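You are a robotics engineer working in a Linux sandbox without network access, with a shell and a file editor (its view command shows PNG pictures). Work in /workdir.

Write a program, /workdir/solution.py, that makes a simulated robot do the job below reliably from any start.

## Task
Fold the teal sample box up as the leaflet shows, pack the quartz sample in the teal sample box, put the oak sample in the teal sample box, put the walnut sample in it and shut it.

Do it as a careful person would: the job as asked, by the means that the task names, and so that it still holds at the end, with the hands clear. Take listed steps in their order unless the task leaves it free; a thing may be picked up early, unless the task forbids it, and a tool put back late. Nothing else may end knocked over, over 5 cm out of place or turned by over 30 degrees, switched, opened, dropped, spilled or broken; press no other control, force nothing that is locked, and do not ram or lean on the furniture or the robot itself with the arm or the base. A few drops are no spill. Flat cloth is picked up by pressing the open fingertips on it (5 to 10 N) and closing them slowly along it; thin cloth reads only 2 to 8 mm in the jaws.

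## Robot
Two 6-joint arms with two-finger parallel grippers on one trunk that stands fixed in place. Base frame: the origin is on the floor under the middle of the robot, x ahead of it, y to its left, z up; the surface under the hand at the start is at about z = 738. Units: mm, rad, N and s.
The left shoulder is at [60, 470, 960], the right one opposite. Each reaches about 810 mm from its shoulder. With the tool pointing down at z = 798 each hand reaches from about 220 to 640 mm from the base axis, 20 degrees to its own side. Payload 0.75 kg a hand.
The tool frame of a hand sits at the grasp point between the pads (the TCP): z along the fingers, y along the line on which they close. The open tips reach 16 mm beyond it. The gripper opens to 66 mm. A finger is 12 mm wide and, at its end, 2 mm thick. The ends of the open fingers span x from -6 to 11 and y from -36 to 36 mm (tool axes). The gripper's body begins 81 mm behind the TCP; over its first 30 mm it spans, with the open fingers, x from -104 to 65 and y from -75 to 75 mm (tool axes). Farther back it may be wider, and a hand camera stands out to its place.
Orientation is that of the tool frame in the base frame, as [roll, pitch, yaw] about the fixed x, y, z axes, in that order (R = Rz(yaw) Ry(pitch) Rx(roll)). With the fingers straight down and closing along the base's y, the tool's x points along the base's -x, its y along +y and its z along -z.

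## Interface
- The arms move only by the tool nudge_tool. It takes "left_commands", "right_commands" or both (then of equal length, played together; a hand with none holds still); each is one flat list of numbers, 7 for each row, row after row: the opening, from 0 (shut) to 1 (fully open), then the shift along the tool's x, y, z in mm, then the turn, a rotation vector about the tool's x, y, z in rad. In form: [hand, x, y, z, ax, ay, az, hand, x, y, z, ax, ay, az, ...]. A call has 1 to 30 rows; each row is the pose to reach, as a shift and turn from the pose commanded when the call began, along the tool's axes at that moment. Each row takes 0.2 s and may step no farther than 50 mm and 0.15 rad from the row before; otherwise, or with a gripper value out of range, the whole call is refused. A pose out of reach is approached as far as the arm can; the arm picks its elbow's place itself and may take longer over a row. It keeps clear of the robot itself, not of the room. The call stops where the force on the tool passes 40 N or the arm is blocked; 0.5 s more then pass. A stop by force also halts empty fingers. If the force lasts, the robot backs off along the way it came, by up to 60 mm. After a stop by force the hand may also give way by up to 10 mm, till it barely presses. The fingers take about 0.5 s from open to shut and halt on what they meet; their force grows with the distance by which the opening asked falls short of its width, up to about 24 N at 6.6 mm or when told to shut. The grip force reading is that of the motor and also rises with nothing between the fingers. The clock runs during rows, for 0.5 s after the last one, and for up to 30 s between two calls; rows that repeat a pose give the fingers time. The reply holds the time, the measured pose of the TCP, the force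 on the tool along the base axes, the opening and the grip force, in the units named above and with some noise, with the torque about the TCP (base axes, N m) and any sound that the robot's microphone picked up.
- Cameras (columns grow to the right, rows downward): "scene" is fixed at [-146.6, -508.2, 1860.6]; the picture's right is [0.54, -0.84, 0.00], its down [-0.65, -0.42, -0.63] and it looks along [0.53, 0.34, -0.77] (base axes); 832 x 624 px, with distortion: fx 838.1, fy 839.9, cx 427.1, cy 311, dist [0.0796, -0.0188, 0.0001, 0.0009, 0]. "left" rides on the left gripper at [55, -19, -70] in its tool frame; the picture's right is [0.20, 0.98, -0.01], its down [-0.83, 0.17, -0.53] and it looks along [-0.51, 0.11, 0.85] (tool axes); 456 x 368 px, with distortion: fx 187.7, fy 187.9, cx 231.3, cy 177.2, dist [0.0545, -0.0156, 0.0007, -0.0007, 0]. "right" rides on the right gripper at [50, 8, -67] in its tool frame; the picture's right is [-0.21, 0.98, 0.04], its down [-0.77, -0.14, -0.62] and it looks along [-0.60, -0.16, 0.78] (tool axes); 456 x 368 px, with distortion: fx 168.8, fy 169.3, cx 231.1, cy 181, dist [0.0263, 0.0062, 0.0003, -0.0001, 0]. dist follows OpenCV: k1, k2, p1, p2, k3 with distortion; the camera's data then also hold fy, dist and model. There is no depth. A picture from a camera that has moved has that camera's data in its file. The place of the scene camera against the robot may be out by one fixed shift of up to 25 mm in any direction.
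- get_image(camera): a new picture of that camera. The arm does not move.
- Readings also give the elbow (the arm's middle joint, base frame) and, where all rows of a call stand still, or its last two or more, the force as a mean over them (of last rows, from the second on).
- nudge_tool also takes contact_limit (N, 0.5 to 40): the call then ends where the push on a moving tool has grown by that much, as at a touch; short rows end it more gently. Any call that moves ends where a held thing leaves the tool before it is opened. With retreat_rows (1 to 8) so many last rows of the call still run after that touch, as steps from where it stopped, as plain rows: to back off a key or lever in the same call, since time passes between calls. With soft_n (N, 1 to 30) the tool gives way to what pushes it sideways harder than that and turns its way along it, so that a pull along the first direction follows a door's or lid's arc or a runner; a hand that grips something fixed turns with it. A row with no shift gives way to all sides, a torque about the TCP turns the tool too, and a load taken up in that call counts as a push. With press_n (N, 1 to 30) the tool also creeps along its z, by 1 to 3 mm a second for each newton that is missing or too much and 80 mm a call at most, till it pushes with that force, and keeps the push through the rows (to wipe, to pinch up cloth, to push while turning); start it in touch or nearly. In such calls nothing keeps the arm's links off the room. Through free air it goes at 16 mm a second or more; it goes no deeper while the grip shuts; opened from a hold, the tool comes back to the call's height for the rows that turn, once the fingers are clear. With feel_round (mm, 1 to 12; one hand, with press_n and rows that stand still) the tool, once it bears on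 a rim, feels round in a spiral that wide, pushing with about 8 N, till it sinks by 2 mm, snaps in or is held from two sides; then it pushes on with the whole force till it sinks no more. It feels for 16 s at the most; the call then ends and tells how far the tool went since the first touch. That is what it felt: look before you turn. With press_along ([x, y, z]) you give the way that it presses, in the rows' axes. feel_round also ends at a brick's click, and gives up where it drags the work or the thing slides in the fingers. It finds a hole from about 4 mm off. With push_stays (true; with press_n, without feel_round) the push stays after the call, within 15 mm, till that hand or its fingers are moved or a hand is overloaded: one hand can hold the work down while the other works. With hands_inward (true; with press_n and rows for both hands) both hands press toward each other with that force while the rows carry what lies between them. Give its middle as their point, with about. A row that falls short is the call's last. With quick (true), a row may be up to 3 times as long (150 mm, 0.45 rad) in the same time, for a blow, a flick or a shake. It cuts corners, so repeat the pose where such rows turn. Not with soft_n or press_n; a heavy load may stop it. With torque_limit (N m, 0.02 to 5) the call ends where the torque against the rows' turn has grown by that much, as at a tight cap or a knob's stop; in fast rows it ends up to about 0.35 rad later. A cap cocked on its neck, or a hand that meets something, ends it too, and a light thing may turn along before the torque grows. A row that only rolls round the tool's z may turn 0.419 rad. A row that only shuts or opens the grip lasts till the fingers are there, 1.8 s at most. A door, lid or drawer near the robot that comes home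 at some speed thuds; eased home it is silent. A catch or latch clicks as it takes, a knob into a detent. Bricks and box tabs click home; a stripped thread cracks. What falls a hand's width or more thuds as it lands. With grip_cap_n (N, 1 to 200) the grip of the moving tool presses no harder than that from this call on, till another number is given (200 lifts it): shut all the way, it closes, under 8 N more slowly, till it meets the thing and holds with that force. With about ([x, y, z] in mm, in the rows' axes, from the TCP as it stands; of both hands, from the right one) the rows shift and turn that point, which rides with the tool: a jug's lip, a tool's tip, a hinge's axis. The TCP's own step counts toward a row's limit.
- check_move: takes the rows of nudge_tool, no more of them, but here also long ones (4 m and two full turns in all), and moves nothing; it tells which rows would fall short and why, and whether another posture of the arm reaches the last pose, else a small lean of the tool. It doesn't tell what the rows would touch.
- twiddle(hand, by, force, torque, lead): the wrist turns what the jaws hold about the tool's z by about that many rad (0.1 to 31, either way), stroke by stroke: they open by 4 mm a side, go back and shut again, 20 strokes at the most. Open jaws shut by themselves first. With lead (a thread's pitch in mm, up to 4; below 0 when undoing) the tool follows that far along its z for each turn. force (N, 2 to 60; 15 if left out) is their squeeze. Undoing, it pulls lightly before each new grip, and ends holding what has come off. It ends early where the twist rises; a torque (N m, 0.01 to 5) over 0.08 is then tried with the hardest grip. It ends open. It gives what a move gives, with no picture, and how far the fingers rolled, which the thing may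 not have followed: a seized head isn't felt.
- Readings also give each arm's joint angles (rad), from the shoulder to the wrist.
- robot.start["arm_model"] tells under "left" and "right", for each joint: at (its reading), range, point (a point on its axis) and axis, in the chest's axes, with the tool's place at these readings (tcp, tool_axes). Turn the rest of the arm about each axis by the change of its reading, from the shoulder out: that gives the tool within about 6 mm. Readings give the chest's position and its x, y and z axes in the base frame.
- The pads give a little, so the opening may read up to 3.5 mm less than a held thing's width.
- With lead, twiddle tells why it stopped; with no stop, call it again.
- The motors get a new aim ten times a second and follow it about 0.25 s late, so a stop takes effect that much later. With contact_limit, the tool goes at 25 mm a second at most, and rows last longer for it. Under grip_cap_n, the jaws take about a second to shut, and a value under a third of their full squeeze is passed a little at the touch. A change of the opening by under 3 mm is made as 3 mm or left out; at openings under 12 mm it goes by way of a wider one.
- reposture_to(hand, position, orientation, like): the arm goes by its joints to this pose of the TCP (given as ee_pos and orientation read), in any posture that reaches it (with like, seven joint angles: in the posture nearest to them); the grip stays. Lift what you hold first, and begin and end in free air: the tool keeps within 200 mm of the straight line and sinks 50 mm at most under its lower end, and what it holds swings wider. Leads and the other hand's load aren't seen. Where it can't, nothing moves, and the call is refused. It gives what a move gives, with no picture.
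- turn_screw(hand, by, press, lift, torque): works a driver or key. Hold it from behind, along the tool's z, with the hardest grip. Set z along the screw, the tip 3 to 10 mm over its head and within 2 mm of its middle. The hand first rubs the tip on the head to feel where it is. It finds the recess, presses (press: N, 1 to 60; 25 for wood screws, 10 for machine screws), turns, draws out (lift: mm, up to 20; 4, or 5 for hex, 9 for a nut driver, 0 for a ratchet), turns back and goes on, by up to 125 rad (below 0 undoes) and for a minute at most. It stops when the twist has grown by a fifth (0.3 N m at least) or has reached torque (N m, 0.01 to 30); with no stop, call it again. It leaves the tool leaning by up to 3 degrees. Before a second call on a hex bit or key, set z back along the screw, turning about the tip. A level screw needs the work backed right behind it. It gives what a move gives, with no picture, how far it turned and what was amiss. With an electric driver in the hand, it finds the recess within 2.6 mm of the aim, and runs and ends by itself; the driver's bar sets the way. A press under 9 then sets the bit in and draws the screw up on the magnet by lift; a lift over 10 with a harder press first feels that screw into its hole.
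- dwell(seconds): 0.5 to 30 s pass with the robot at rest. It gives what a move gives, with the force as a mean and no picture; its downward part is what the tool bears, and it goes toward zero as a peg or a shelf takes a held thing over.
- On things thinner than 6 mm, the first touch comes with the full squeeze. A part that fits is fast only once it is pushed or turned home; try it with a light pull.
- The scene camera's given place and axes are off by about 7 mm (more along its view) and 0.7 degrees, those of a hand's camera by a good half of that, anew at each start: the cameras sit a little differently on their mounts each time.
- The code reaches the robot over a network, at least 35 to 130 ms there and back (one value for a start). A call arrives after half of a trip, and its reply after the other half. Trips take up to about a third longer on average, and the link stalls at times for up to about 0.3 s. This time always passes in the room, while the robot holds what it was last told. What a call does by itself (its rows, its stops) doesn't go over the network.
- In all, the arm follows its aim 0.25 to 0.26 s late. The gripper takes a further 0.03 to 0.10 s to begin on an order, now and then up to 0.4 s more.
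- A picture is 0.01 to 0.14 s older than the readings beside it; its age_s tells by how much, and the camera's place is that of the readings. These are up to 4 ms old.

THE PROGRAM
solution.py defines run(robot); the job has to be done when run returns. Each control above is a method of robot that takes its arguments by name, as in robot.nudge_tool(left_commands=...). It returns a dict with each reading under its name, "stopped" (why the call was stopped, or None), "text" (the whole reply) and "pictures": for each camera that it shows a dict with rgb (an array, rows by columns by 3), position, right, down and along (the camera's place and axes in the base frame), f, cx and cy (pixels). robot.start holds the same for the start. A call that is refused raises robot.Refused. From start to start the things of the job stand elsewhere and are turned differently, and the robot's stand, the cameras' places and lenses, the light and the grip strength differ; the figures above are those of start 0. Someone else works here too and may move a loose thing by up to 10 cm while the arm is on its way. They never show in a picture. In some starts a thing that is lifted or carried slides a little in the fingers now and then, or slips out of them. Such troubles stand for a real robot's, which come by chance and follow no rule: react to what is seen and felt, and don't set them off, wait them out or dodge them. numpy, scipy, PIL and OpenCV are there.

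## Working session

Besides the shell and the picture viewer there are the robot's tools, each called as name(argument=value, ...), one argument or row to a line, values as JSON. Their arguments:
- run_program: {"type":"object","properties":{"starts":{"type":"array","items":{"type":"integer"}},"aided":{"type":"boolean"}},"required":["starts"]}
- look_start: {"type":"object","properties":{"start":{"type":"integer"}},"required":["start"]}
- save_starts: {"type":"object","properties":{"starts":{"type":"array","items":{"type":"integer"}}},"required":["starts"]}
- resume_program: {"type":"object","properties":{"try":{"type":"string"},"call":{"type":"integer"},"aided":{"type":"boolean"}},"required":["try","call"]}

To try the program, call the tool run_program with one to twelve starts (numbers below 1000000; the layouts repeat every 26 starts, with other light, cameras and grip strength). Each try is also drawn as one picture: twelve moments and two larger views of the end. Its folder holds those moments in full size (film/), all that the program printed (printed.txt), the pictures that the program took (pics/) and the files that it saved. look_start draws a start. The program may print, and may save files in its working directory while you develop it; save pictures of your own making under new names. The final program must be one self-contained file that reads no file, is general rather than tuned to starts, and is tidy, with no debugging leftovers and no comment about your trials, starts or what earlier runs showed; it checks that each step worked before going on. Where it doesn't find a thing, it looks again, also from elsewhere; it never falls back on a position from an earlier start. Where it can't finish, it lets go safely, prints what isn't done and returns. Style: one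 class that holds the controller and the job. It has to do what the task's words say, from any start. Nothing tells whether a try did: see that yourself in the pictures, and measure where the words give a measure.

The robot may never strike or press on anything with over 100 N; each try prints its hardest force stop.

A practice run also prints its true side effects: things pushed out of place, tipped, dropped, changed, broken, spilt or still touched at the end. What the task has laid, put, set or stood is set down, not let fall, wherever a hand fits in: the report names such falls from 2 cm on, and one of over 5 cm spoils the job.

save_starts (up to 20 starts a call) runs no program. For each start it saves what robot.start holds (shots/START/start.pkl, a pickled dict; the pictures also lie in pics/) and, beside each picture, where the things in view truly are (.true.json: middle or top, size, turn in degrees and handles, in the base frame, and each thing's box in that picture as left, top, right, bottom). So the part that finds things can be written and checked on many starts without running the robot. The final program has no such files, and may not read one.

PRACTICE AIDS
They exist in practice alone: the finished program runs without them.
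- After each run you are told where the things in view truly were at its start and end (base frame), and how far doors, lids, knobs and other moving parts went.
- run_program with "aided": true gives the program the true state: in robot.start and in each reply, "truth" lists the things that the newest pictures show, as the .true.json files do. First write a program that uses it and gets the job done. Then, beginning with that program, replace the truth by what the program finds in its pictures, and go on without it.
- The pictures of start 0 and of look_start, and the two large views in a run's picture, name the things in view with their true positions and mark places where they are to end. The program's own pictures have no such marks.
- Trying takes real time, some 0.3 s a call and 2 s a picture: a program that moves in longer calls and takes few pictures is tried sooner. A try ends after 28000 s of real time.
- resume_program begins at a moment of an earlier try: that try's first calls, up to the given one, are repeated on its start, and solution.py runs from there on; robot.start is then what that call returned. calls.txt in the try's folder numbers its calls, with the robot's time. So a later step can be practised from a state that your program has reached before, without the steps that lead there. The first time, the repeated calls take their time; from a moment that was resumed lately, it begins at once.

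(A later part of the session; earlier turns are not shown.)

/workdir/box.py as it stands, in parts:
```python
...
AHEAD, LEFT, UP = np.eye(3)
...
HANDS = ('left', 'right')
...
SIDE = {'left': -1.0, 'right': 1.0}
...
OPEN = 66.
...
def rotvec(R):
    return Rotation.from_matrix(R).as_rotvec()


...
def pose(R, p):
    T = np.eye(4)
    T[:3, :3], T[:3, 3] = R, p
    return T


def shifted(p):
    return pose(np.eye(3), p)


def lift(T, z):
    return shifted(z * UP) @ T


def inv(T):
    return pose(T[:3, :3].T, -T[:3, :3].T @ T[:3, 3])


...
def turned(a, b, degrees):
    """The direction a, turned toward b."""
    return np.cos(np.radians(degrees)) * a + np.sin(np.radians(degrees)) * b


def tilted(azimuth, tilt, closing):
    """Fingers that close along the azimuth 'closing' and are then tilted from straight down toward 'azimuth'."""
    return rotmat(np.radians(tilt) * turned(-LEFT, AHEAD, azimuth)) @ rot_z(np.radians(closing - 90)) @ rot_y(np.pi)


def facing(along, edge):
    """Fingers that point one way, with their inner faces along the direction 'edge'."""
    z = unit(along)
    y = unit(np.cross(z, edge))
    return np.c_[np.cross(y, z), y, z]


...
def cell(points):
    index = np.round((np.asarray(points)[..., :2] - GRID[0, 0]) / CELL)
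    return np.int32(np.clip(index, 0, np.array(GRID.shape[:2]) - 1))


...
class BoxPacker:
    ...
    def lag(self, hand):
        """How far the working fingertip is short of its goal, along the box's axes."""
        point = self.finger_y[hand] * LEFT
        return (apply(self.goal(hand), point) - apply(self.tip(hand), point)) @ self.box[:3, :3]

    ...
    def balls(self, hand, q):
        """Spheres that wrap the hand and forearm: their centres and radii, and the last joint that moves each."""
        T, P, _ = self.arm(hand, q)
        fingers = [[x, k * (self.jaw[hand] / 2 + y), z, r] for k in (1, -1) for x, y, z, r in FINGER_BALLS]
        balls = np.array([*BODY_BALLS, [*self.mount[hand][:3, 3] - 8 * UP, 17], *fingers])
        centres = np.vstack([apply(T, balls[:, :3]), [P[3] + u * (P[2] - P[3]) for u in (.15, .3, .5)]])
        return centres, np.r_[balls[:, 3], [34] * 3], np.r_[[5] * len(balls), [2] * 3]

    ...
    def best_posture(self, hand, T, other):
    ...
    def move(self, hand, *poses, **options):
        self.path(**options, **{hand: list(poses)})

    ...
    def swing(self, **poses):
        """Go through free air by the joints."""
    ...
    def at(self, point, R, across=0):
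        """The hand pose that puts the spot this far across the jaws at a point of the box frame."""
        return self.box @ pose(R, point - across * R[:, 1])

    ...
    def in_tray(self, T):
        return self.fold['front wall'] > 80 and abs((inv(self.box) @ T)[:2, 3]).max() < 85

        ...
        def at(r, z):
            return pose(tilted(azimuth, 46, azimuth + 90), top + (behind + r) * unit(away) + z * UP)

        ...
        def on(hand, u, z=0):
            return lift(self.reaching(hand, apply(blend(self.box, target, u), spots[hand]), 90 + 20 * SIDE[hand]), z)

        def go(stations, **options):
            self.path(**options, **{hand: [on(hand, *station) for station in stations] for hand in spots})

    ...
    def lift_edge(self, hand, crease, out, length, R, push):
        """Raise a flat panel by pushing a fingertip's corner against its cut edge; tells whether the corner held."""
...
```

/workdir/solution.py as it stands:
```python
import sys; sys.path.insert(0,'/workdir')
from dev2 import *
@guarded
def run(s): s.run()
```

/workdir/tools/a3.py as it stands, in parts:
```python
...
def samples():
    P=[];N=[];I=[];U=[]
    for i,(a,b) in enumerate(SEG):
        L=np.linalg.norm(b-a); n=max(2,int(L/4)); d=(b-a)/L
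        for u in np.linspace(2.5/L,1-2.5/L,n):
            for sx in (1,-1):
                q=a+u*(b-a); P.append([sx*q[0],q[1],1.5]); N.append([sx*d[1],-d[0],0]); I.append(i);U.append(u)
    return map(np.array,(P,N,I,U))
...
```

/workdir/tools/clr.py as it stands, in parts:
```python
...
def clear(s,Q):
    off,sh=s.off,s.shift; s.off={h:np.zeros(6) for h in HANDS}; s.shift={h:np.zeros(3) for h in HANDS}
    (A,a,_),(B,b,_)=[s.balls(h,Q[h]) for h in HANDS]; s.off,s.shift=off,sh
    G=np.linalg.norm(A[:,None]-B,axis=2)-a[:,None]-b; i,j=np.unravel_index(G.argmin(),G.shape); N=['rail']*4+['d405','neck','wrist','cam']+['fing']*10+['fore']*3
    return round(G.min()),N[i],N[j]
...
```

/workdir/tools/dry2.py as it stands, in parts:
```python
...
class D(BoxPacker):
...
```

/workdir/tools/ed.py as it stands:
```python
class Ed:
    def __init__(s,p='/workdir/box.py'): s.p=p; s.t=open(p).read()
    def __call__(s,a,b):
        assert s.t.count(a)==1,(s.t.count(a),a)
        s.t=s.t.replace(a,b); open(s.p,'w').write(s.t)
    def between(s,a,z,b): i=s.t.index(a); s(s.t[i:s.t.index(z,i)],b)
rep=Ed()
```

```bash
cd /workdir/tools; cat > /tmp/e1.py <<'EOF'
from ed import rep
rep("""        go([(0, 0)], hold=2)
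        ends = {hand""","""        go([(0, 0)], hold=2)
        for hand in spots:
            self.force[hand] = self.force[hand] + np.clip(self.last[hand + '_ft_force'][2] - 20, 0, 7) * UP
        ends = {hand""")
rep("""        self.move('right', lift(grasp, 30), grasp, hold=1)
        if self.lag('right')[2] < -7:
            raise RuntimeError('a finger came down on something')
""","""        self.move('right', lift(grasp, 30), later=True)
        for height, slack in ((7, 4), (0, 7)):
            self.move('right', lift(grasp, height), hold=1)
            if self.lag('right')[2] < -slack:
                raise RuntimeError('a finger came down on something')
""")
EOF
PYTHONPATH=. python3 /tmp/e1.py; cd ..; awk 'length>120{print FILENAME":"NR": "length": "$0}' box.py; cat vf.sh
```

```text
box.py:479: 122:                     commands[hand + '_commands'] += np.r_[np.clip(jaw / OPEN, 0, 1), D[:3, 3], rotvec(D[:3, :3])].tolist()
box.py:521: 121:         tracks = {hand: [a + (b - a) * (i + 1) / n for a, b, n in zip(Q, Q[1:], parts) for i in range(n)] + Q[-1:] * hold
box.py:543: 126:             ends[hand] = self.best_posture(hand, T, self.balls(other, ends.get(other, self.want[other])) if settled else None)
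box.py:594: 122:                     self.move(hand, lift(T, 2), lift(T, 4), *[shifted(aside) @ lift(T, z) for z in (min(rise, 60), rise)])
box.py:1161: 122:             near = [name for name, T in self.samples.items() if clear[tuple(cell(T[:3, 3]))] < 46 and not self.in_tray(T)]
box.py:1195: 125:                 yield [lift(grasp, 30), *(self.at(p + floor * UP, R) for p in (*over_wall, (.7 * x, .7 * y, 30), (x, y, 0)))]
box.py:1231: 125:         self.swing(**{hand: on(hand, 0, 70) if hand in spots else pose(tilted(0, 0, 90 + 20 * side), [300, -300 * side, 950])
box.py:1351: 121:         under = chord[2] > (7 if effort == 1 else 13) or self.lift_edge(hand, crease, out, length, corner, effort * push)
box.py:1379: 122:             return self.at(91.5 * out + 183 * turned(-out, UP, a) + 28 * wall - 30 * LEFT, facing(.4 * LEFT - wall, LEFT))
box.py:1584: 125:         for lid, fold in ((72, flap + 10), (72, flap / 2 + 55), (72, 98), *[(72, 104)] * 3, (75, 104), (77, 104), (80, 102)):
#!/bin/bash
# vf.sh [run]: history of every start of a run (dev2 log); M=1 keeps the marks
r=${1:-$(ls /workdir/runs | sort -V | tail -1)}; for d in $(ls -d /workdir/runs/${r%%_*}_start${2:-*} | sort -V); do echo -n "== $(basename $d): "; if [ -n "$M" ]; then cat $d/log.txt; else sed -E 's/\[[0-9]+\] //g' $d/log.txt; fi; echo; done
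```

```bash
cd /workdir/tools; cat > /tmp/e2.py <<'EOF'
from ed import rep
rep("""                    D = inv(self.cmd[hand]) @ T
                    commands[hand + '_commands'] += np.r_[np.clip(jaw / OPEN, 0, 1), D[:3, 3], rotvec(D[:3, :3])].tolist()
""","""                    D, opening = inv(self.cmd[hand]) @ T, np.clip(jaw / OPEN, 0, 1)
                    commands[hand + '_commands'] += np.r_[opening, D[:3, 3], rotvec(D[:3, :3])].tolist()
""")
rep("""        tracks = {hand: [a + (b - a) * (i + 1) / n for a, b, n in zip(Q, Q[1:], parts) for i in range(n)] + Q[-1:] * hold
                  for hand, Q in tracks.items() if hand in poses}
""","""        tracks = {hand: [a + (b - a) * (i + 1) / n for a, b, n in zip(Q, Q[1:], parts) for i in range(n)]
                  + Q[-1:] * hold for hand, Q in tracks.items() if hand in poses}
""")
rep("""            ends[hand] = self.best_posture(hand, T, self.balls(other, ends.get(other, self.want[other])) if settled else None)
""","""            obstacle = self.balls(other, ends.get(other, self.want[other])) if settled else None
            ends[hand] = self.best_posture(hand, T, obstacle)
""")
rep("""                    self.move(hand, lift(T, 2), lift(T, 4), *[shifted(aside) @ lift(T, z) for z in (min(rise, 60), rise)])
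""","""                    self.move(hand, lift(T, 2), lift(T, 4),
                              *[shifted(aside) @ lift(T, z) for z in (min(rise, 60), rise)])
""")
rep("""            near = [name for name, T in self.samples.items() if clear[tuple(cell(T[:3, 3]))] < 46 and not self.in_tray(T)]
""","""            near = [name for name, T in self.samples.items()
                    if clear[tuple(cell(T[:3, 3]))] < 46 and not self.in_tray(T)]
""")
rep("""            for R in sorted((tilted(0, 0, turn + a) for a in (90, 270)), key=lambda R: -R[:, 0] @ here[:3, 0]):
                yield [lift(grasp, 30), *(self.at(p + floor * UP, R) for p in (*over_wall, (.7 * x, .7 * y, 30), (x, y, 0)))]
""","""            points = [*over_wall, (.7 * x, .7 * y, 30), (x, y, 0)]
            for R in sorted((tilted(0, 0, turn + a) for a in (90, 270)), key=lambda R: -R[:, 0] @ here[:3, 0]):
                yield [lift(grasp, 30), *(self.at(point + floor * UP, R) for point in points)]
""")
rep("""        self.swing(**{hand: on(hand, 0, 70) if hand in spots else pose(tilted(0, 0, 90 + 20 * side), [300, -300 * side, 950])
                      for hand, side in SIDE.items()})
""","""        aside = {hand: pose(tilted(0, 0, 90 + 20 * side), [300, -300 * side, 950]) for hand, side in SIDE.items()}
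        self.swing(**{hand: on(hand, 0, 70) if hand in spots else aside[hand] for hand in HANDS})
""")
rep("""        under = chord[2] > (7 if effort == 1 else 13) or self.lift_edge(hand, crease, out, length, corner, effort * push)
""","""        gapes = chord[2] > (7 if effort == 1 else 13)
        under = gapes or self.lift_edge(hand, crease, out, length, corner, effort * push)
""")
rep("""            return self.at(91.5 * out + 183 * turned(-out, UP, a) + 28 * wall - 30 * LEFT, facing(.4 * LEFT - wall, LEFT))
""","""            point = 91.5 * out + 183 * turned(-out, UP, a) + 28 * wall - 30 * LEFT
            return self.at(point, facing(.4 * LEFT - wall, LEFT))
""")
rep("""        for lid, fold in ((72, flap + 10), (72, flap / 2 + 55), (72, 98), *[(72, 104)] * 3, (75, 104), (77, 104), (80, 102)):
""","""        for lid, fold in ((72, flap + 10), (72, flap / 2 + 55), (72, 98), *[(72, 104)] * 3,
                          (75, 104), (77, 104), (80, 102)):
""")
EOF
PYTHONPATH=. python3 /tmp/e2.py; cd ..; awk 'length>120{print FILENAME":"NR": "length": "$0}' box.py; python3 -c "import box"; cd tools; timeout 500 python3 dry2.py 0 2>&1 | tail -5; cd ..; cp box.py solution.py; cp box.py box_088.py
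```

```text
The box is folded, packed and shut.
476 calls 6 s {'': 182, 'fold_Ls': 17, 'startRs': 101, 'fold_Rs': 20, 'fold_Rfe': 29, 'fold_Lfe': 17, 'fold_fw': 38, 'roll_': 16, 'fold_Rbe': 28, 'fold_Lbe': 18, 'drag': 137, 'startRw': 199, 'fold_Rw': 7, 'startLw': 210, 'fold_Lw': 7, 'fold_flap': 29, 'lift_': 21, 'raise': 68, 'put_i': 156, 'tuck_': 52} {'quartz': array([-0., 38.]), 'oak': array([ 35., -34.]), 'walnut': array([-34.9, -33.2])}
```

run_program(
  starts=[100,101,102,103,104,105],
  aided=false,
)

```text
start 100: the program ran to its end; ended at 146 s after 129 calls; force stops 0; side effects: none; picture: runs/088_start100/film.png
truly, at the start (base frame, mm): teal sample box middle [444.0, 312.0, 733.0], turned -4.0 degrees; quartz sample middle [367.0, 25.0, 742.0], turned -141.0 degrees; teal sample box inside top [444.0, 313.0, 735.0], turned -4.0 degrees; oak sample middle [366.0, -91.0, 742.0], turned 101.0 degrees; walnut sample middle [471.0, 60.0, 742.0], turned 168.0 degrees; teal sample box left side middle [327.0, 319.0, 733.0], turned to 0.0 degrees (shut 90.0, open 0.0); teal sample box inner wall middle [433.0, 132.0, 733.0], turned to 0.0 degrees (shut 90.0, open 0.0); teal sample box wall top middle [435.0, 161.0, 733.0], turned to -0.0 degrees (shut 90.0, open 0.0); teal sample box left back ear middle [335.0, 441.0, 733.0], turned to 0.0 degrees (shut 90.0, open 0.0); teal sample box left front ear middle [320.0, 197.0, 733.0], turned to -0.0 degrees (shut 90.0, open 0.0); teal sample box front wall middle [437.0, 190.0, 733.0], turned to -0.0 degrees (shut 90.0, open 0.0); teal sample box back wall middle [452.0, 434.0, 733.0], turned to -0.0 degrees (shut 90.0, open 0.0); teal sample box left lid wing middle [353.0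, 561.0, 733.0], turned to 0.0 degrees (shut 90.0, open 0.0); teal sample box right side middle [561.0, 304.0, 733.0], turned to 0.0 degrees (shut 90.0, open 0.0); teal sample box right front ear middle [553.0, 182.0, 733.0], turned to -0.0 degrees (shut 90.0, open 0.0); teal sample box lid middle [460.0, 550.0, 733.0], turned to 0.0 degrees (shut 90.0, open 0.0)
truly, at the end (base frame, mm): teal sample box middle [444.0, 312.0, 733.0], turned -4.0 degrees; quartz sample middle [371.0, -316.0, 742.0], turned -140.0 degrees; teal sample box inside top [444.0, 313.0, 735.0], turned -4.0 degrees; oak sample middle [500.0, -281.0, 742.0], turned 101.0 degrees; walnut sample middle [471.0, 60.0, 742.0], turned 168.0 degrees; teal sample box lid flap middle [467.0, 663.0, 733.0], turned to 0.0 degrees (shut 90.0, open 0.0); teal sample box lid middle [460.0, 550.0, 733.0], turned to 0.0 degrees (shut 90.0, open 0.0); teal sample box right lid wing middle [567.0, 547.0, 733.0], turned to 0.0 degrees (shut 90.0, open 0.0); teal sample box left lid wing middle [353.0, 561.0, 733.0], turned to 0.0 degrees (shut 90.0, open 0.0); teal sample box inner wall middle [433.0, 132.0, 733.0], turned to 0.0 degrees (shut 90.0, open 0.0); teal sample box back wall middle [452.0, 434.0, 733.0], turned to -0.0 degrees (shut 90.0, open 0.0); teal sample box wall top middle [435.0, 161.0, 733.0], turned to -0.0 degrees (shut 90.0, open 0.0); teal sample box right back ear middle [569.0, 426.0, 733.0], turned to 0.0 degrees (shut 90.0, open 0.0); teal sample box left back ear middle [335.0, 441.0, 733.0], turned to 0.0 degrees (shut 90.0, open 0.0); teal sample box front wall middle [437.0, 190.0, 733.0], turned to -0.0 degrees (shut 90.0, open 0.0); teal sample box right front ear middle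 [553.0, 182.0, 733.0], turned to -0.0 degrees (shut 90.0, open 0.0)
truly, parts that move: teal sample box left side turns from 90 (shut) to 0 (open) degrees: 0 at the start, 0 to 0 on the way, 0 at the end; teal sample box inner wall turns from 90 (shut) to 0 (open) degrees: 0 at the start, 0 to 0 on the way, 0 at the end; teal sample box wall top turns from 90 (shut) to 0 (open) degrees: -0 at the start, -0 to -0 on the way, -0 at the end; teal sample box left back ear turns from 90 (shut) to 0 (open) degrees: 0 at the start, 0 to 0 on the way, 0 at the end; teal sample box left front ear turns from 90 (shut) to 0 (open) degrees: -0 at the start, -0 to -0 on the way, -0 at the end; teal sample box front wall turns from 90 (shut) to 0 (open) degrees: -0 at the start, -0 to -0 on the way, -0 at the end; teal sample box back wall turns from 90 (shut) to 0 (open) degrees: -0 at the start, -0 to -0 on the way, -0 at the end; teal sample box left lid wing turns from 90 (shut) to 0 (open) degrees: 0 at the start, 0 to 0 on the way, 0 at the end
park: there is no room on the table
park: there is no room on the table
park: there is no room on the table
park: there is no room on the table
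park: there is no room on the table
park: there is no room on the table
park: there is no room on the table
park: there is no room on the table
park: there is no room on the table
park: there is no room on the table
Stopped: a sample stays in the way. Not done: lay out the flat box, fold the box up, pack the quartz sample, pack the oak sample, pack the walnut sample, shut the box.

start 101: the program ran to its end; ended at 1285 s after 795 calls; force stops 0; side effects: none; picture: runs/088_start101/film.png
truly, at the start (base frame, mm): teal sample box middle [448.0, 38.0, 746.0], turned 11.0 degrees; quartz sample middle [577.0, -329.0, 755.0], turned 86.0 degrees; teal sample box inside top [447.0, 40.0, 748.0], turned 11.0 degrees; oak sample middle [552.0, -217.0, 755.0], turned -170.0 degrees; walnut sample middle [403.0, -356.0, 755.0], turned -151.0 degrees; teal sample box inner wall middle [481.0, -138.0, 746.0], turned to 0.0 degrees (shut 90.0, open 0.0); teal sample box left front ear middle [355.0, -104.0, 746.0], turned to -0.0 degrees (shut 90.0, open 0.0); teal sample box wall top middle [476.0, -110.0, 746.0], turned to -0.0 degrees (shut 90.0, open 0.0); teal sample box front wall middle [470.0, -82.0, 746.0], turned to -0.0 degrees (shut 90.0, open 0.0); teal sample box left side middle [333.0, 17.0, 746.0], turned to 0.0 degrees (shut 90.0, open 0.0); teal sample box left back ear middle [310.0, 136.0, 746.0], turned to 0.0 degrees (shut 90.0, open 0.0); teal sample box back wall middle [425.0, 158.0, 746.0], turned to -0.0 degrees (shut 90.0, open 0.0); teal sample box right front ear middle [585.0, -61.0, 746.0], turned to -0.0 degrees (shut 90.0, open 0.0); teal sample box left lid wing middle [297.0, 257.0, 746.0], turned to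 0.0 degrees (shut 90.0, open 0.0); teal sample box lid middle [403.0, 273.0, 746.0], turned to 0.0 degrees (shut 90.0, open 0.0); teal sample box right side middle [563.0, 60.0, 746.0], turned to 0.0 degrees (shut 90.0, open 0.0)
truly, at the end (base frame, mm): teal sample box wall top middle [427.0, -198.0, 797.0], turned to 92.9 degrees (shut 90.0, open 0.0); teal sample box front wall middle [427.0, -201.0, 772.0], turned to 89.5 degrees (shut 90.0, open 0.0); teal sample box lid flap middle [427.0, -189.0, 775.0], turned to 86.9 degrees (shut 90.0, open 0.0); teal sample box inner wall middle [427.0, -194.0, 772.0], turned to 86.3 degrees (shut 90.0, open 0.0); teal sample box left side middle [336.0, -105.0, 772.0], turned to 91.4 degrees (shut 90.0, open 0.0); teal sample box left lid wing middle [340.0, -101.0, 777.0], turned to 90.0 degrees (shut 90.0, open 0.0); teal sample box lid middle [427.0, -97.0, 797.0], turned to 92.8 degrees (shut 90.0, open 0.0); teal sample box right lid wing middle [512.0, -100.0, 777.0], turned to 95.1 degrees (shut 90.0, open 0.0); teal sample box right side middle [518.0, -104.0, 772.0], turned to 90.8 degrees (shut 90.0, open 0.0); teal sample box back wall middle [426.0, -7.0, 772.0], turned to 87.5 degrees (shut 90.0, open 0.0)
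truly, parts that move: teal sample box inner wall turns from 90 (shut) to 0 (open) degrees: 0 at the start, -0.1 to 111.7 on the way, 86.3 at the end; teal sample box left front ear turns from 90 (shut) to 0 (open) degrees: -0 at the start, -63.9 to 166.4 on the way, 89.6 at the end; teal sample box wall top turns from 90 (shut) to 0 (open) degrees: -0 at the start, -0 to 97.6 on the way, 92.9 at the end; teal sample box front wall turns from 90 (shut) to 0 (open) degrees: -0 at the start, -0 to 90.5 on the way, 89.5 at the end; teal sample box left side turns from 90 (shut) to 0 (open) degrees: 0 at the start, 0 to 156.6 on the way, 91.4 at the end; teal sample box left back ear turns from 90 (shut) to 0 (open) degrees: 0 at the start, -63.8 to 171.6 on the way, 89.9 at the end; teal sample box back wall turns from 90 (shut) to 0 (open) degrees: -0 at the start, -5.6 to 90.6 on the way, 87.5 at the end; teal sample box right front ear turns from 90 (shut) to 0 (open) degrees: -0 at the start, -60.3 to 169.7 on the way, 89.6 at the end
The box is folded, packed and shut.

start 102: the program ran to its end; ended at 1390 s after 845 calls; force stops 0; side effects: none; picture: runs/088_start102/film.png
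truly, at the start (base frame, mm): teal sample box middle [436.0, 84.0, 750.0], turned 32.0 degrees; quartz sample middle [502.0, -195.0, 759.0], turned -118.0 degrees; teal sample box inside top [435.0, 86.0, 752.0], turned 32.0 degrees; oak sample middle [346.0, -200.0, 759.0], turned -31.0 degrees; walnut sample middle [564.0, -283.0, 759.0], turned 114.0 degrees; teal sample box left front ear middle [402.0, -82.0, 750.0], turned to -0.0 degrees (shut 90.0, open 0.0); teal sample box left back ear middle [272.0, 125.0, 750.0], turned to 0.0 degrees (shut 90.0, open 0.0); teal sample box left side middle [337.0, 22.0, 750.0], turned to 0.0 degrees (shut 90.0, open 0.0); teal sample box back wall middle [370.0, 188.0, 750.0], turned to -0.0 degrees (shut 90.0, open 0.0); teal sample box left lid wing middle [216.0, 232.0, 750.0], turned to 0.0 degrees (shut 90.0, open 0.0); teal sample box wall top middle [516.0, -44.0, 750.0], turned to -0.0 degrees (shut 90.0, open 0.0); teal sample box front wall middle [501.0, -19.0, 750.0], turned to -0.0 degrees (shut 90.0, open 0.0); teal sample box inner wall middle [532.0, -68.0, 750.0], turned to 0.0 degrees (shut 90.0, open 0.0); teal sample box lid middle [308.0, 287.0, 750.0], turned to 0.0 degrees (shut 90.0, open 0.0); teal sample box right back ear middle [470.0, 250.0, 750.0], turned to 0.0 degrees (shut 90.0, open 0.0); teal sample box right side middle [535.0, 147.0, 750.0], turned to 0.0 degrees (shut 90.0, open 0.0)
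truly, at the end (base frame, mm): teal sample box inside top [426.0, -99.0, 752.0], turned 0.0 degrees; teal sample box wall top middle [426.0, -194.0, 801.0], turned to 84.5 degrees (shut 90.0, open 0.0); teal sample box lid flap middle [426.0, -186.0, 781.0], turned to 87.4 degrees (shut 90.0, open 0.0); teal sample box front wall middle [426.0, -197.0, 776.0], turned to 89.5 degrees (shut 90.0, open 0.0); teal sample box inner wall middle [426.0, -190.0, 777.0], turned to 94.6 degrees (shut 90.0, open 0.0); teal sample box left lid wing middle [339.0, -97.0, 781.0], turned to 90.3 degrees (shut 90.0, open 0.0); teal sample box left side middle [335.0, -100.0, 776.0], turned to 91.4 degrees (shut 90.0, open 0.0); teal sample box lid middle [426.0, -93.0, 801.0], turned to 92.2 degrees (shut 90.0, open 0.0); teal sample box right side middle [517.0, -101.0, 776.0], turned to 90.8 degrees (shut 90.0, open 0.0); teal sample box back wall middle [427.0, -3.0, 776.0], turned to 87.5 degrees (shut 90.0, open 0.0)
truly, parts that move: teal sample box left front ear turns from 90 (shut) to 0 (open) degrees: -0 at the start, -67.3 to 169.2 on the way, 89.6 at the end; teal sample box left back ear turns from 90 (shut) to 0 (open) degrees: 0 at the start, -67.3 to 172 on the way, 90.3 at the end; teal sample box left side turns from 90 (shut) to 0 (open) degrees: 0 at the start, 0 to 157.7 on the way, 91.4 at the end; teal sample box back wall turns from 90 (shut) to 0 (open) degrees: -0 at the start, -7.5 to 90.6 on the way, 87.5 at the end; teal sample box left lid wing turns from 90 (shut) to 0 (open) degrees: 0 at the start, 0 to 169 on the way, 90.3 at the end; teal sample box wall top turns from 90 (shut) to 0 (open) degrees: -0 at the start, -0 to 97.8 on the way, 84.5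 at the end; teal sample box front wall turns from 90 (shut) to 0 (open) degrees: -0 at the start, -0 to 90.5 on the way, 89.5 at the end; teal sample box inner wall turns from 90 (shut) to 0 (open) degrees: 0 at the start, -1.6 to 112.6 on the way, 94.6 at the end
park: stopped in row 5 (right hand): the held thing left the tool; the commanded pose is now the measured one
put in: stopped in row 1 (right hand): the held thing left the tool; the commanded pose is now the measured one
The box is folded, packed and shut.

start 103: the program ran to its end; ended at 1317 s after 779 calls; force stops 0; side effects: none; picture: runs/088_start103/film.png
truly, at the start (base frame, mm): teal sample box middle [439.0, 56.0, 739.0], turned -18.0 degrees; quartz sample middle [383.0, -232.0, 748.0], turned 164.0 degrees; teal sample box inside top [439.0, 58.0, 741.0], turned -18.0 degrees; oak sample middle [526.0, -358.0, 748.0], turned 161.0 degrees; walnut sample middle [362.0, -317.0, 748.0], turned -45.0 degrees; teal sample box left side middle [328.0, 93.0, 739.0], turned to 0.0 degrees (shut 90.0, open 0.0); teal sample box left front ear middle [289.0, -23.0, 739.0], turned to -0.0 degrees (shut 90.0, open 0.0); teal sample box front wall middle [400.0, -60.0, 739.0], turned to -0.0 degrees (shut 90.0, open 0.0); teal sample box wall top middle [391.0, -87.0, 739.0], turned to -0.0 degrees (shut 90.0, open 0.0); teal sample box inner wall middle [382.0, -114.0, 739.0], turned to 0.0 degrees (shut 90.0, open 0.0); teal sample box left back ear middle [366.0, 209.0, 739.0], turned to 0.0 degrees (shut 90.0, open 0.0); teal sample box back wall middle [477.0, 172.0, 739.0], turned to -0.0 degrees (shut 90.0, open 0.0); teal sample box right side middle [550.0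, 19.0, 739.0], turned to 0.0 degrees (shut 90.0, open 0.0); teal sample box right front ear middle [511.0, -97.0, 739.0], turned to -0.0 degrees (shut 90.0, open 0.0); teal sample box right back ear middle [588.0, 135.0, 739.0], turned to 0.0 degrees (shut 90.0, open 0.0); teal sample box left lid wing middle [414.0, 321.0, 739.0], turned to 0.0 degrees (shut 90.0, open 0.0)
truly, at the end (base frame, mm): teal sample box wall top middle [421.0, -195.0, 791.0], turned to 86.1 degrees (shut 90.0, open 0.0); teal sample box front wall middle [421.0, -198.0, 765.0], turned to 89.5 degrees (shut 90.0, open 0.0); teal sample box lid flap middle [421.0, -186.0, 768.0], turned to 87.0 degrees (shut 90.0, open 0.0); teal sample box inner wall middle [421.0, -191.0, 766.0], turned to 93.1 degrees (shut 90.0, open 0.0); teal sample box left lid wing middle [336.0, -96.0, 770.0], turned to 89.7 degrees (shut 90.0, open 0.0); teal sample box left side middle [332.0, -99.0, 765.0], turned to 91.5 degrees (shut 90.0, open 0.0); teal sample box lid middle [423.0, -94.0, 790.0], turned to 92.7 degrees (shut 90.0, open 0.0); teal sample box right side middle [514.0, -103.0, 765.0], turned to 90.7 degrees (shut 90.0, open 0.0); teal sample box back wall middle [424.0, -3.0, 765.0], turned to 87.6 degrees (shut 90.0, open 0.0)
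truly, parts that move: teal sample box left side turns from 90 (shut) to 0 (open) degrees: 0 at the start, 0 to 161 on the way, 91.5 at the end; teal sample box left front ear turns from 90 (shut) to 0 (open) degrees: -0 at the start, -78.5 to 170 on the way, 89.6 at the end; teal sample box front wall turns from 90 (shut) to 0 (open) degrees: -0 at the start, -0 to 90.5 on the way, 89.5 at the end; teal sample box wall top turns from 90 (shut) to 0 (open) degrees: -0 at the start, -0 to 97.2 on the way, 86.1 at the end; teal sample box inner wall turns from 90 (shut) to 0 (open) degrees: 0 at the start, -0.3 to 111.6 on the way, 93.1 at the end; teal sample box left back ear turns from 90 (shut) to 0 (open) degrees: 0 at the start, -78.5 to 168.9 on the way, 89.5 at the end; teal sample box back wall turns from 90 (shut) to 0 (open) degrees: -0 at the start, -3.1 to 90.5 on the way, 87.6 at the end; teal sample box right side turns from 90 (shut) to 0 (open) degrees: 0 at the start, 0 to 158.1 on the way, 90.7 at the end
The box is folded, packed and shut.

start 104: the program ran to its end; ended at 1444 s after 871 calls; force stops 0; side effects: none; picture: runs/088_start104/film.png
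truly, at the start (base frame, mm): teal sample box middle [457.0, 115.0, 734.0], turned 7.0 degrees; quartz sample middle [500.0, -186.0, 743.0], turned 19.0 degrees; teal sample box inside top [457.0, 116.0, 736.0], turned 7.0 degrees; oak sample middle [684.0, -160.0, 743.0], turned -41.0 degrees; walnut sample middle [654.0, -266.0, 743.0], turned -167.0 degrees; teal sample box left side middle [341.0, 101.0, 734.0], turned to 0.0 degrees (shut 90.0, open 0.0); teal sample box left front ear middle [355.0, -21.0, 734.0], turned to -0.0 degrees (shut 90.0, open 0.0); teal sample box inner wall middle [478.0, -64.0, 734.0], turned to 0.0 degrees (shut 90.0, open 0.0); teal sample box left back ear middle [327.0, 222.0, 734.0], turned to 0.0 degrees (shut 90.0, open 0.0); teal sample box front wall middle [471.0, -7.0, 734.0], turned to -0.0 degrees (shut 90.0, open 0.0); teal sample box wall top middle [474.0, -36.0, 734.0], turned to -0.0 degrees (shut 90.0, open 0.0); teal sample box back wall middle [443.0, 236.0, 734.0], turned to -0.0 degrees (shut 90.0, open 0.0); teal sample box right side middle [574.0, 128.0, 734.0], turned to 0.0 degrees (shut 90.0, open 0.0); teal sample box right front ear middle [587.0, 6.0, 734.0], turned to -0.0 degrees (shut 90.0, open 0.0); teal sample box left lid wing middle [323.0, 343.0, 734.0], turned to 0.0 degrees (shut 90.0, open 0.0); teal sample box right back ear middle [560.0, 249.0, 734.0], turned to 0.0 degrees (shut 90.0, open 0.0)
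truly, at the end (base frame, mm): teal sample box inside top [431.0, -99.0, 736.0], turned -1.0 degrees; teal sample box wall top middle [428.0, -194.0, 786.0], turned to 83.8 degrees (shut 90.0, open 0.0); teal sample box front wall middle [428.0, -198.0, 760.0], turned to 89.5 degrees (shut 90.0, open 0.0); teal sample box lid flap middle [429.0, -186.0, 765.0], turned to 87.4 degrees (shut 90.0, open 0.0); teal sample box inner wall middle [429.0, -190.0, 761.0], turned to 95.3 degrees (shut 90.0, open 0.0); teal sample box left lid wing middle [344.0, -95.0, 766.0], turned to 90.5 degrees (shut 90.0, open 0.0); teal sample box left side middle [340.0, -99.0, 760.0], turned to 91.4 degrees (shut 90.0, open 0.0); teal sample box lid middle [431.0, -94.0, 786.0], turned to 92.2 degrees (shut 90.0, open 0.0); teal sample box right side middle [522.0, -103.0, 760.0], turned to 91.0 degrees (shut 90.0, open 0.0); teal sample box back wall middle [433.0, -3.0, 760.0], turned to 87.5 degrees (shut 90.0, open 0.0)
truly, parts that move: teal sample box left side turns from 90 (shut) to 0 (open) degrees: 0 at the start, 0 to 151.7 on the way, 91.4 at the end; teal sample box left front ear turns from 90 (shut) to 0 (open) degrees: -0 at the start, -46.8 to 172 on the way, 89.6 at the end; teal sample box inner wall turns from 90 (shut) to 0 (open) degrees: 0 at the start, -0.3 to 111.8 on the way, 95.3 at the end; teal sample box left back ear turns from 90 (shut) to 0 (open) degrees: 0 at the start, -46.7 to 167.1 on the way, 89.5 at the end; teal sample box front wall turns from 90 (shut) to 0 (open) degrees: -0 at the start, -0 to 90.7 on the way, 89.5 at the end; teal sample box wall top turns from 90 (shut) to 0 (open) degrees: -0 at the start, -0 to 97.8 on the way, 83.8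 at the end; teal sample box back wall turns from 90 (shut) to 0 (open) degrees: -0 at the start, -4.1 to 90.5 on the way, 87.5 at the end; teal sample box right side turns from 90 (shut) to 0 (open) degrees: 0 at the start, 0 to 147.9 on the way, 91 at the end
The box is folded, packed and shut.

start 105: the program ran to its end; ended at 1288 s after 779 calls; force stops 1, the hardest at 40 N; side effects: none; picture: runs/088_start105/film.png
truly, at the start (base frame, mm): teal sample box middle [417.0, 204.0, 732.0], turned 10.0 degrees; quartz sample middle [337.0, -85.0, 740.0], turned 177.0 degrees; teal sample box inside top [416.0, 205.0, 733.0], turned 10.0 degrees; oak sample middle [474.0, -189.0, 740.0], turned 115.0 degrees; walnut sample middle [353.0, -220.0, 740.0], turned -111.0 degrees; teal sample box left side middle [301.0, 183.0, 732.0], turned to 0.0 degrees (shut 90.0, open 0.0); teal sample box front wall middle [438.0, 83.0, 732.0], turned to -0.0 degrees (shut 90.0, open 0.0); teal sample box back wall middle [395.0, 324.0, 732.0], turned to -0.0 degrees (shut 90.0, open 0.0); teal sample box left front ear middle [323.0, 63.0, 732.0], turned to -0.0 degrees (shut 90.0, open 0.0); teal sample box wall top middle [443.0, 55.0, 732.0], turned to -0.0 degrees (shut 90.0, open 0.0); teal sample box left back ear middle [280.0, 303.0, 732.0], turned to 0.0 degrees (shut 90.0, open 0.0); teal sample box right side middle [532.0, 224.0, 732.0], turned to 0.0 degrees (shut 90.0, open 0.0); teal sample box inner wall middle [448.0, 27.0, 732.0], turned to 0.0 degrees (shut 90.0, open 0.0); teal sample box right front ear middle [553.0, 103.0, 732.0], turned to -0.0 degrees (shut 90.0, open 0.0); teal sample box right back ear middle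 [511.0, 344.0, 732.0], turned to 0.0 degrees (shut 90.0, open 0.0); teal sample box lid middle [375.0, 439.0, 732.0], turned to 0.0 degrees (shut 90.0, open 0.0)
truly, at the end (base frame, mm): teal sample box middle [416.0, -110.0, 732.0], turned -1.0 degrees; teal sample box wall top middle [414.0, -204.0, 783.0], turned to 84.8 degrees (shut 90.0, open 0.0); teal sample box lid flap middle [414.0, -196.0, 763.0], turned to 87.6 degrees (shut 90.0, open 0.0); teal sample box front wall middle [414.0, -207.0, 757.0], turned to 89.5 degrees (shut 90.0, open 0.0); teal sample box inner wall middle [414.0, -200.0, 758.0], turned to 94.4 degrees (shut 90.0, open 0.0); teal sample box left lid wing middle [329.0, -105.0, 763.0], turned to 89.9 degrees (shut 90.0, open 0.0); teal sample box left side middle [325.0, -109.0, 757.0], turned to 91.4 degrees (shut 90.0, open 0.0); teal sample box lid middle [416.0, -103.0, 783.0], turned to 92.0 degrees (shut 90.0, open 0.0); teal sample box right side middle [507.0, -112.0, 757.0], turned to 90.5 degrees (shut 90.0, open 0.0); teal sample box back wall middle [418.0, -13.0, 757.0], turned to 87.5 degrees (shut 90.0, open 0.0)
truly, parts that move: teal sample box left side turns from 90 (shut) to 0 (open) degrees: 0 at the start, 0 to 156.8 on the way, 91.4 at the end; teal sample box front wall turns from 90 (shut) to 0 (open) degrees: -0 at the start, -0 to 90.5 on the way, 89.5 at the end; teal sample box back wall turns from 90 (shut) to 0 (open) degrees: -0 at the start, -4.5 to 90.5 on the way, 87.5 at the end; teal sample box left front ear turns from 90 (shut) to 0 (open) degrees: -0 at the start, -64.5 to 165.7 on the way, 89.6 at the end; teal sample box wall top turns from 90 (shut) to 0 (open) degrees: -0 at the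 start, -0 to 97.7 on the way, 84.8 at the end; teal sample box left back ear turns from 90 (shut) to 0 (open) degrees: 0 at the start, -64.5 to 169.7 on the way, 89.5 at the end; teal sample box right side turns from 90 (shut) to 0 (open) degrees: 0 at the start, 0 to 157.3 on the way, 90.5 at the end; teal sample box inner wall turns from 90 (shut) to 0 (open) degrees: 0 at the start, -0.4 to 110.8 on the way, 94.4 at the end
drag: stopped in row 9 (left hand): the force on the tool passed its limit at 40 N (the readings are from after the stop); the commanded pose is now the measured one
The box is folded, packed and shut.
```

View /workdir/runs/088_start100/film.png

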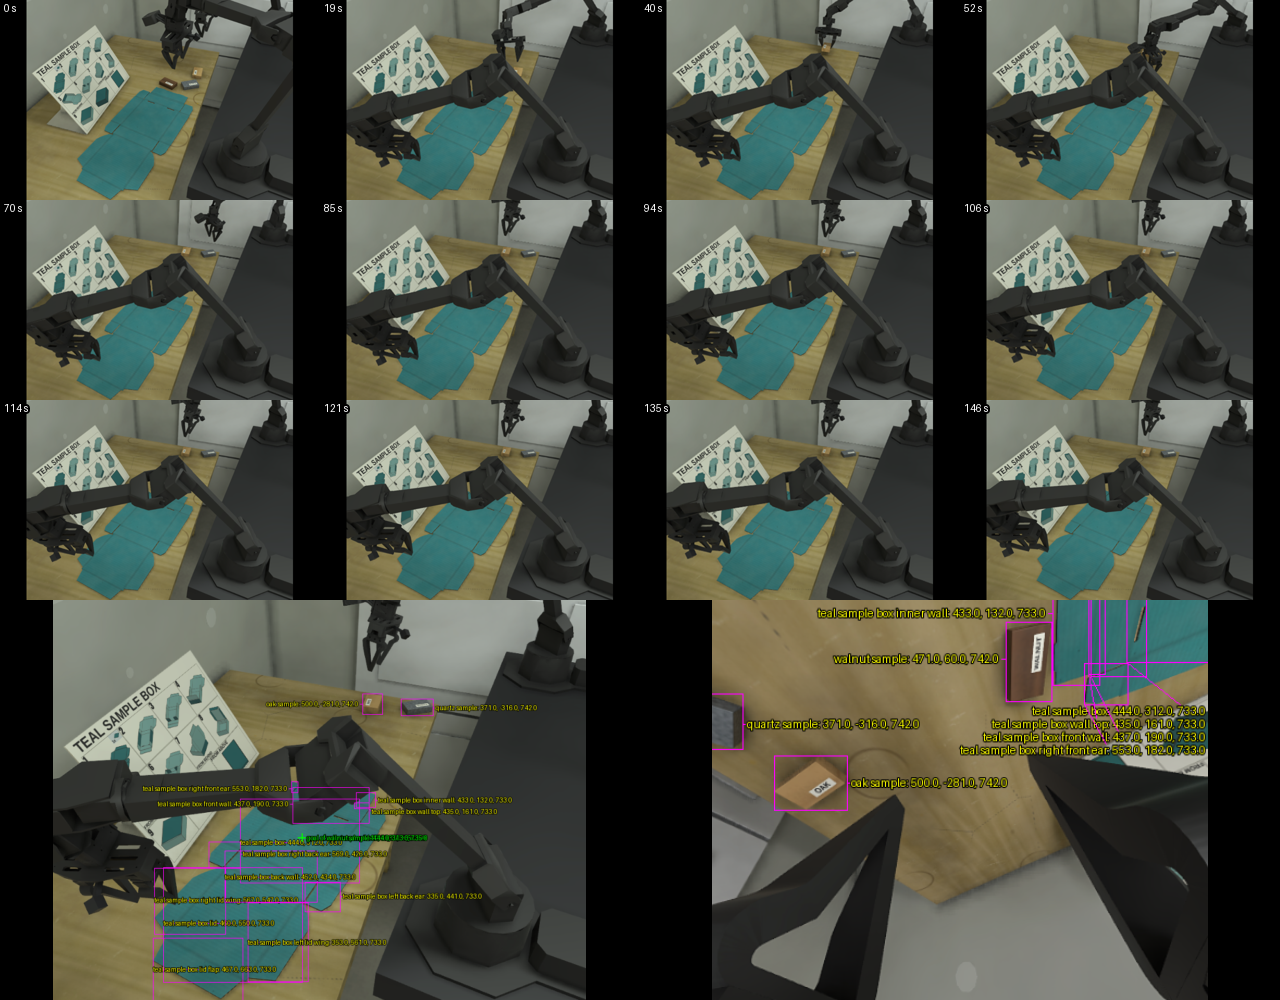

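```bash
cd /workdir; ls runs/088_start100 runs/088_start100/pics | head -100; head -c 1500 runs/088_start100/calls.txt; cat runs/088_start100/pics/$(ls runs/088_start100/pics | grep json | head -1)
```

```text
runs/088_start100:
calls.txt
film
film.png
pics
printed.txt
solution.py

runs/088_start100/pics:
000_left.json
000_left.png
000_right.json
000_right.png
000_scene.json
000_scene.png
004_left.json
004_left.png
005_right.json
005_right.png
006_scene.json
006_scene.png
009_left.json
009_left.png
010_right.json
010_right.png
012_left.json
012_left.png
013_right.json
013_right.png
016_left.json
016_left.png
017_right.json
017_right.png
022_right.json
022_right.png
031_right.json
031_right.png
037_right.json
037_right.png
041_right.json
041_right.png
050_right.json
050_right.png
056_right.json
056_right.png
064_right.json
064_right.png
065_scene.json
065_scene.png
073_right.json
073_right.png
074_scene.json
074_scene.png
082_right.json
082_right.png
083_scene.json
083_scene.png
091_right.json
091_right.png
092_scene.json
092_scene.png
100_right.json
100_right.png
101_scene.json
101_scene.png
109_right.json
109_right.png
110_scene.json
110_scene.png
118_right.json
118_right.png
119_scene.json
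119_scene.png
127_right.json
127_right.png
128_scene.json
128_scene.png
135_right.json
135_right.png
137_scene.json
137_scene.png
144_right.json
144_right.png
145_scene.json
145_scene.png
1 2.7 s nudge_tool
2 3.5 s reposture_to
3 4.2 s reposture_to
4 4.3 s get_image
5 4.3 s get_image
6 4.4 s get_image
7 11.1 s nudge_tool
8 11.1 s get_image
9 11.2 s get_image
10 14.7 s nudge_tool
11 14.7 s get_image
12 14.8 s get_image
13 19.1 s nudge_tool
14 19.2 s get_image
15 19.2 s get_image
16 27.3 s nudge_tool
17 29.5 s nudge_tool
18 30.3 s nudge_tool
19 30.4 s get_image
20 31.4 s nudge_tool
21 33.8 s nudge_tool
22 34.8 s nudge_tool
23 35.9 s nudge_tool
24 37.1 s nudge_tool
25 40.2 s nudge_tool
26 40.3 s get_image
27 42.5 s nudge_tool
28 43.6 s nudge_tool
29 45.2 s nudge_tool
30 46.1 s nudge_tool
31 46.2 s get_image
32 52.5 s nudge_tool
33 53.3 s nudge_tool
34 53.3 s get_image
35 54.4 s nudge_tool
36 56.7 s nudge_tool
37 57.7 s nudge_tool
38 58.8 s nudge_tool
39 60.0 s nudge_tool
40 64.4 s nudge_tool
41 64.4 s get_image
42 66.6 s nudge_tool
43 67.7 s nudge_tool
44 69.2 s nudge_tool
45 70.2 s nudge_tool
46 70.2 s get_image
47 71.6 s nudge_tool
48 72.9 s nudge_tool
49 74.7 s nudge_tool
50 75.4 s reposture_to
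51 76.2 s reposture_to
52 79.5 s nudge_tool
53 79.6 s get_image
54 79.6 s get_image
55 81.2 s nudge_tool
56 82.6 s nudge_tool
57 83.9 s nudge_tool
58 84.7 s reposture_to
59 85.4 s reposture_to
60 86.4 s nudge_tool
61 86.4 s get_image
62 86.5 s get_image
63 88.1 s nudge_tool
64 89.5 s nudge_tool
65 90.8 s nudge_tool
66 91.6 s reposture_to
67 92.3 s reposture_to
68 93.4 s nudge_tool
69 93.5 s get_image
70 93.5 s get_image
71 95.1 s nudge_tool
72 96.5 s nudge_tool
73 97.8 {"position": [278.6, 315.3, 1134.5], "right": [-0.2481, 0.9638, 0.098], "down": [0.7728, 0.1359, 0.6199], "along": [0.5842, 0.2296, -0.7786], "f": 207.8, "cx": 241.7, "cy": 175.4, "fy": 207.5, "dist": [0.0229, -0.0029, 0.0005, 0.0004, 0], "model": "radial", "age_s": 0.134}
```

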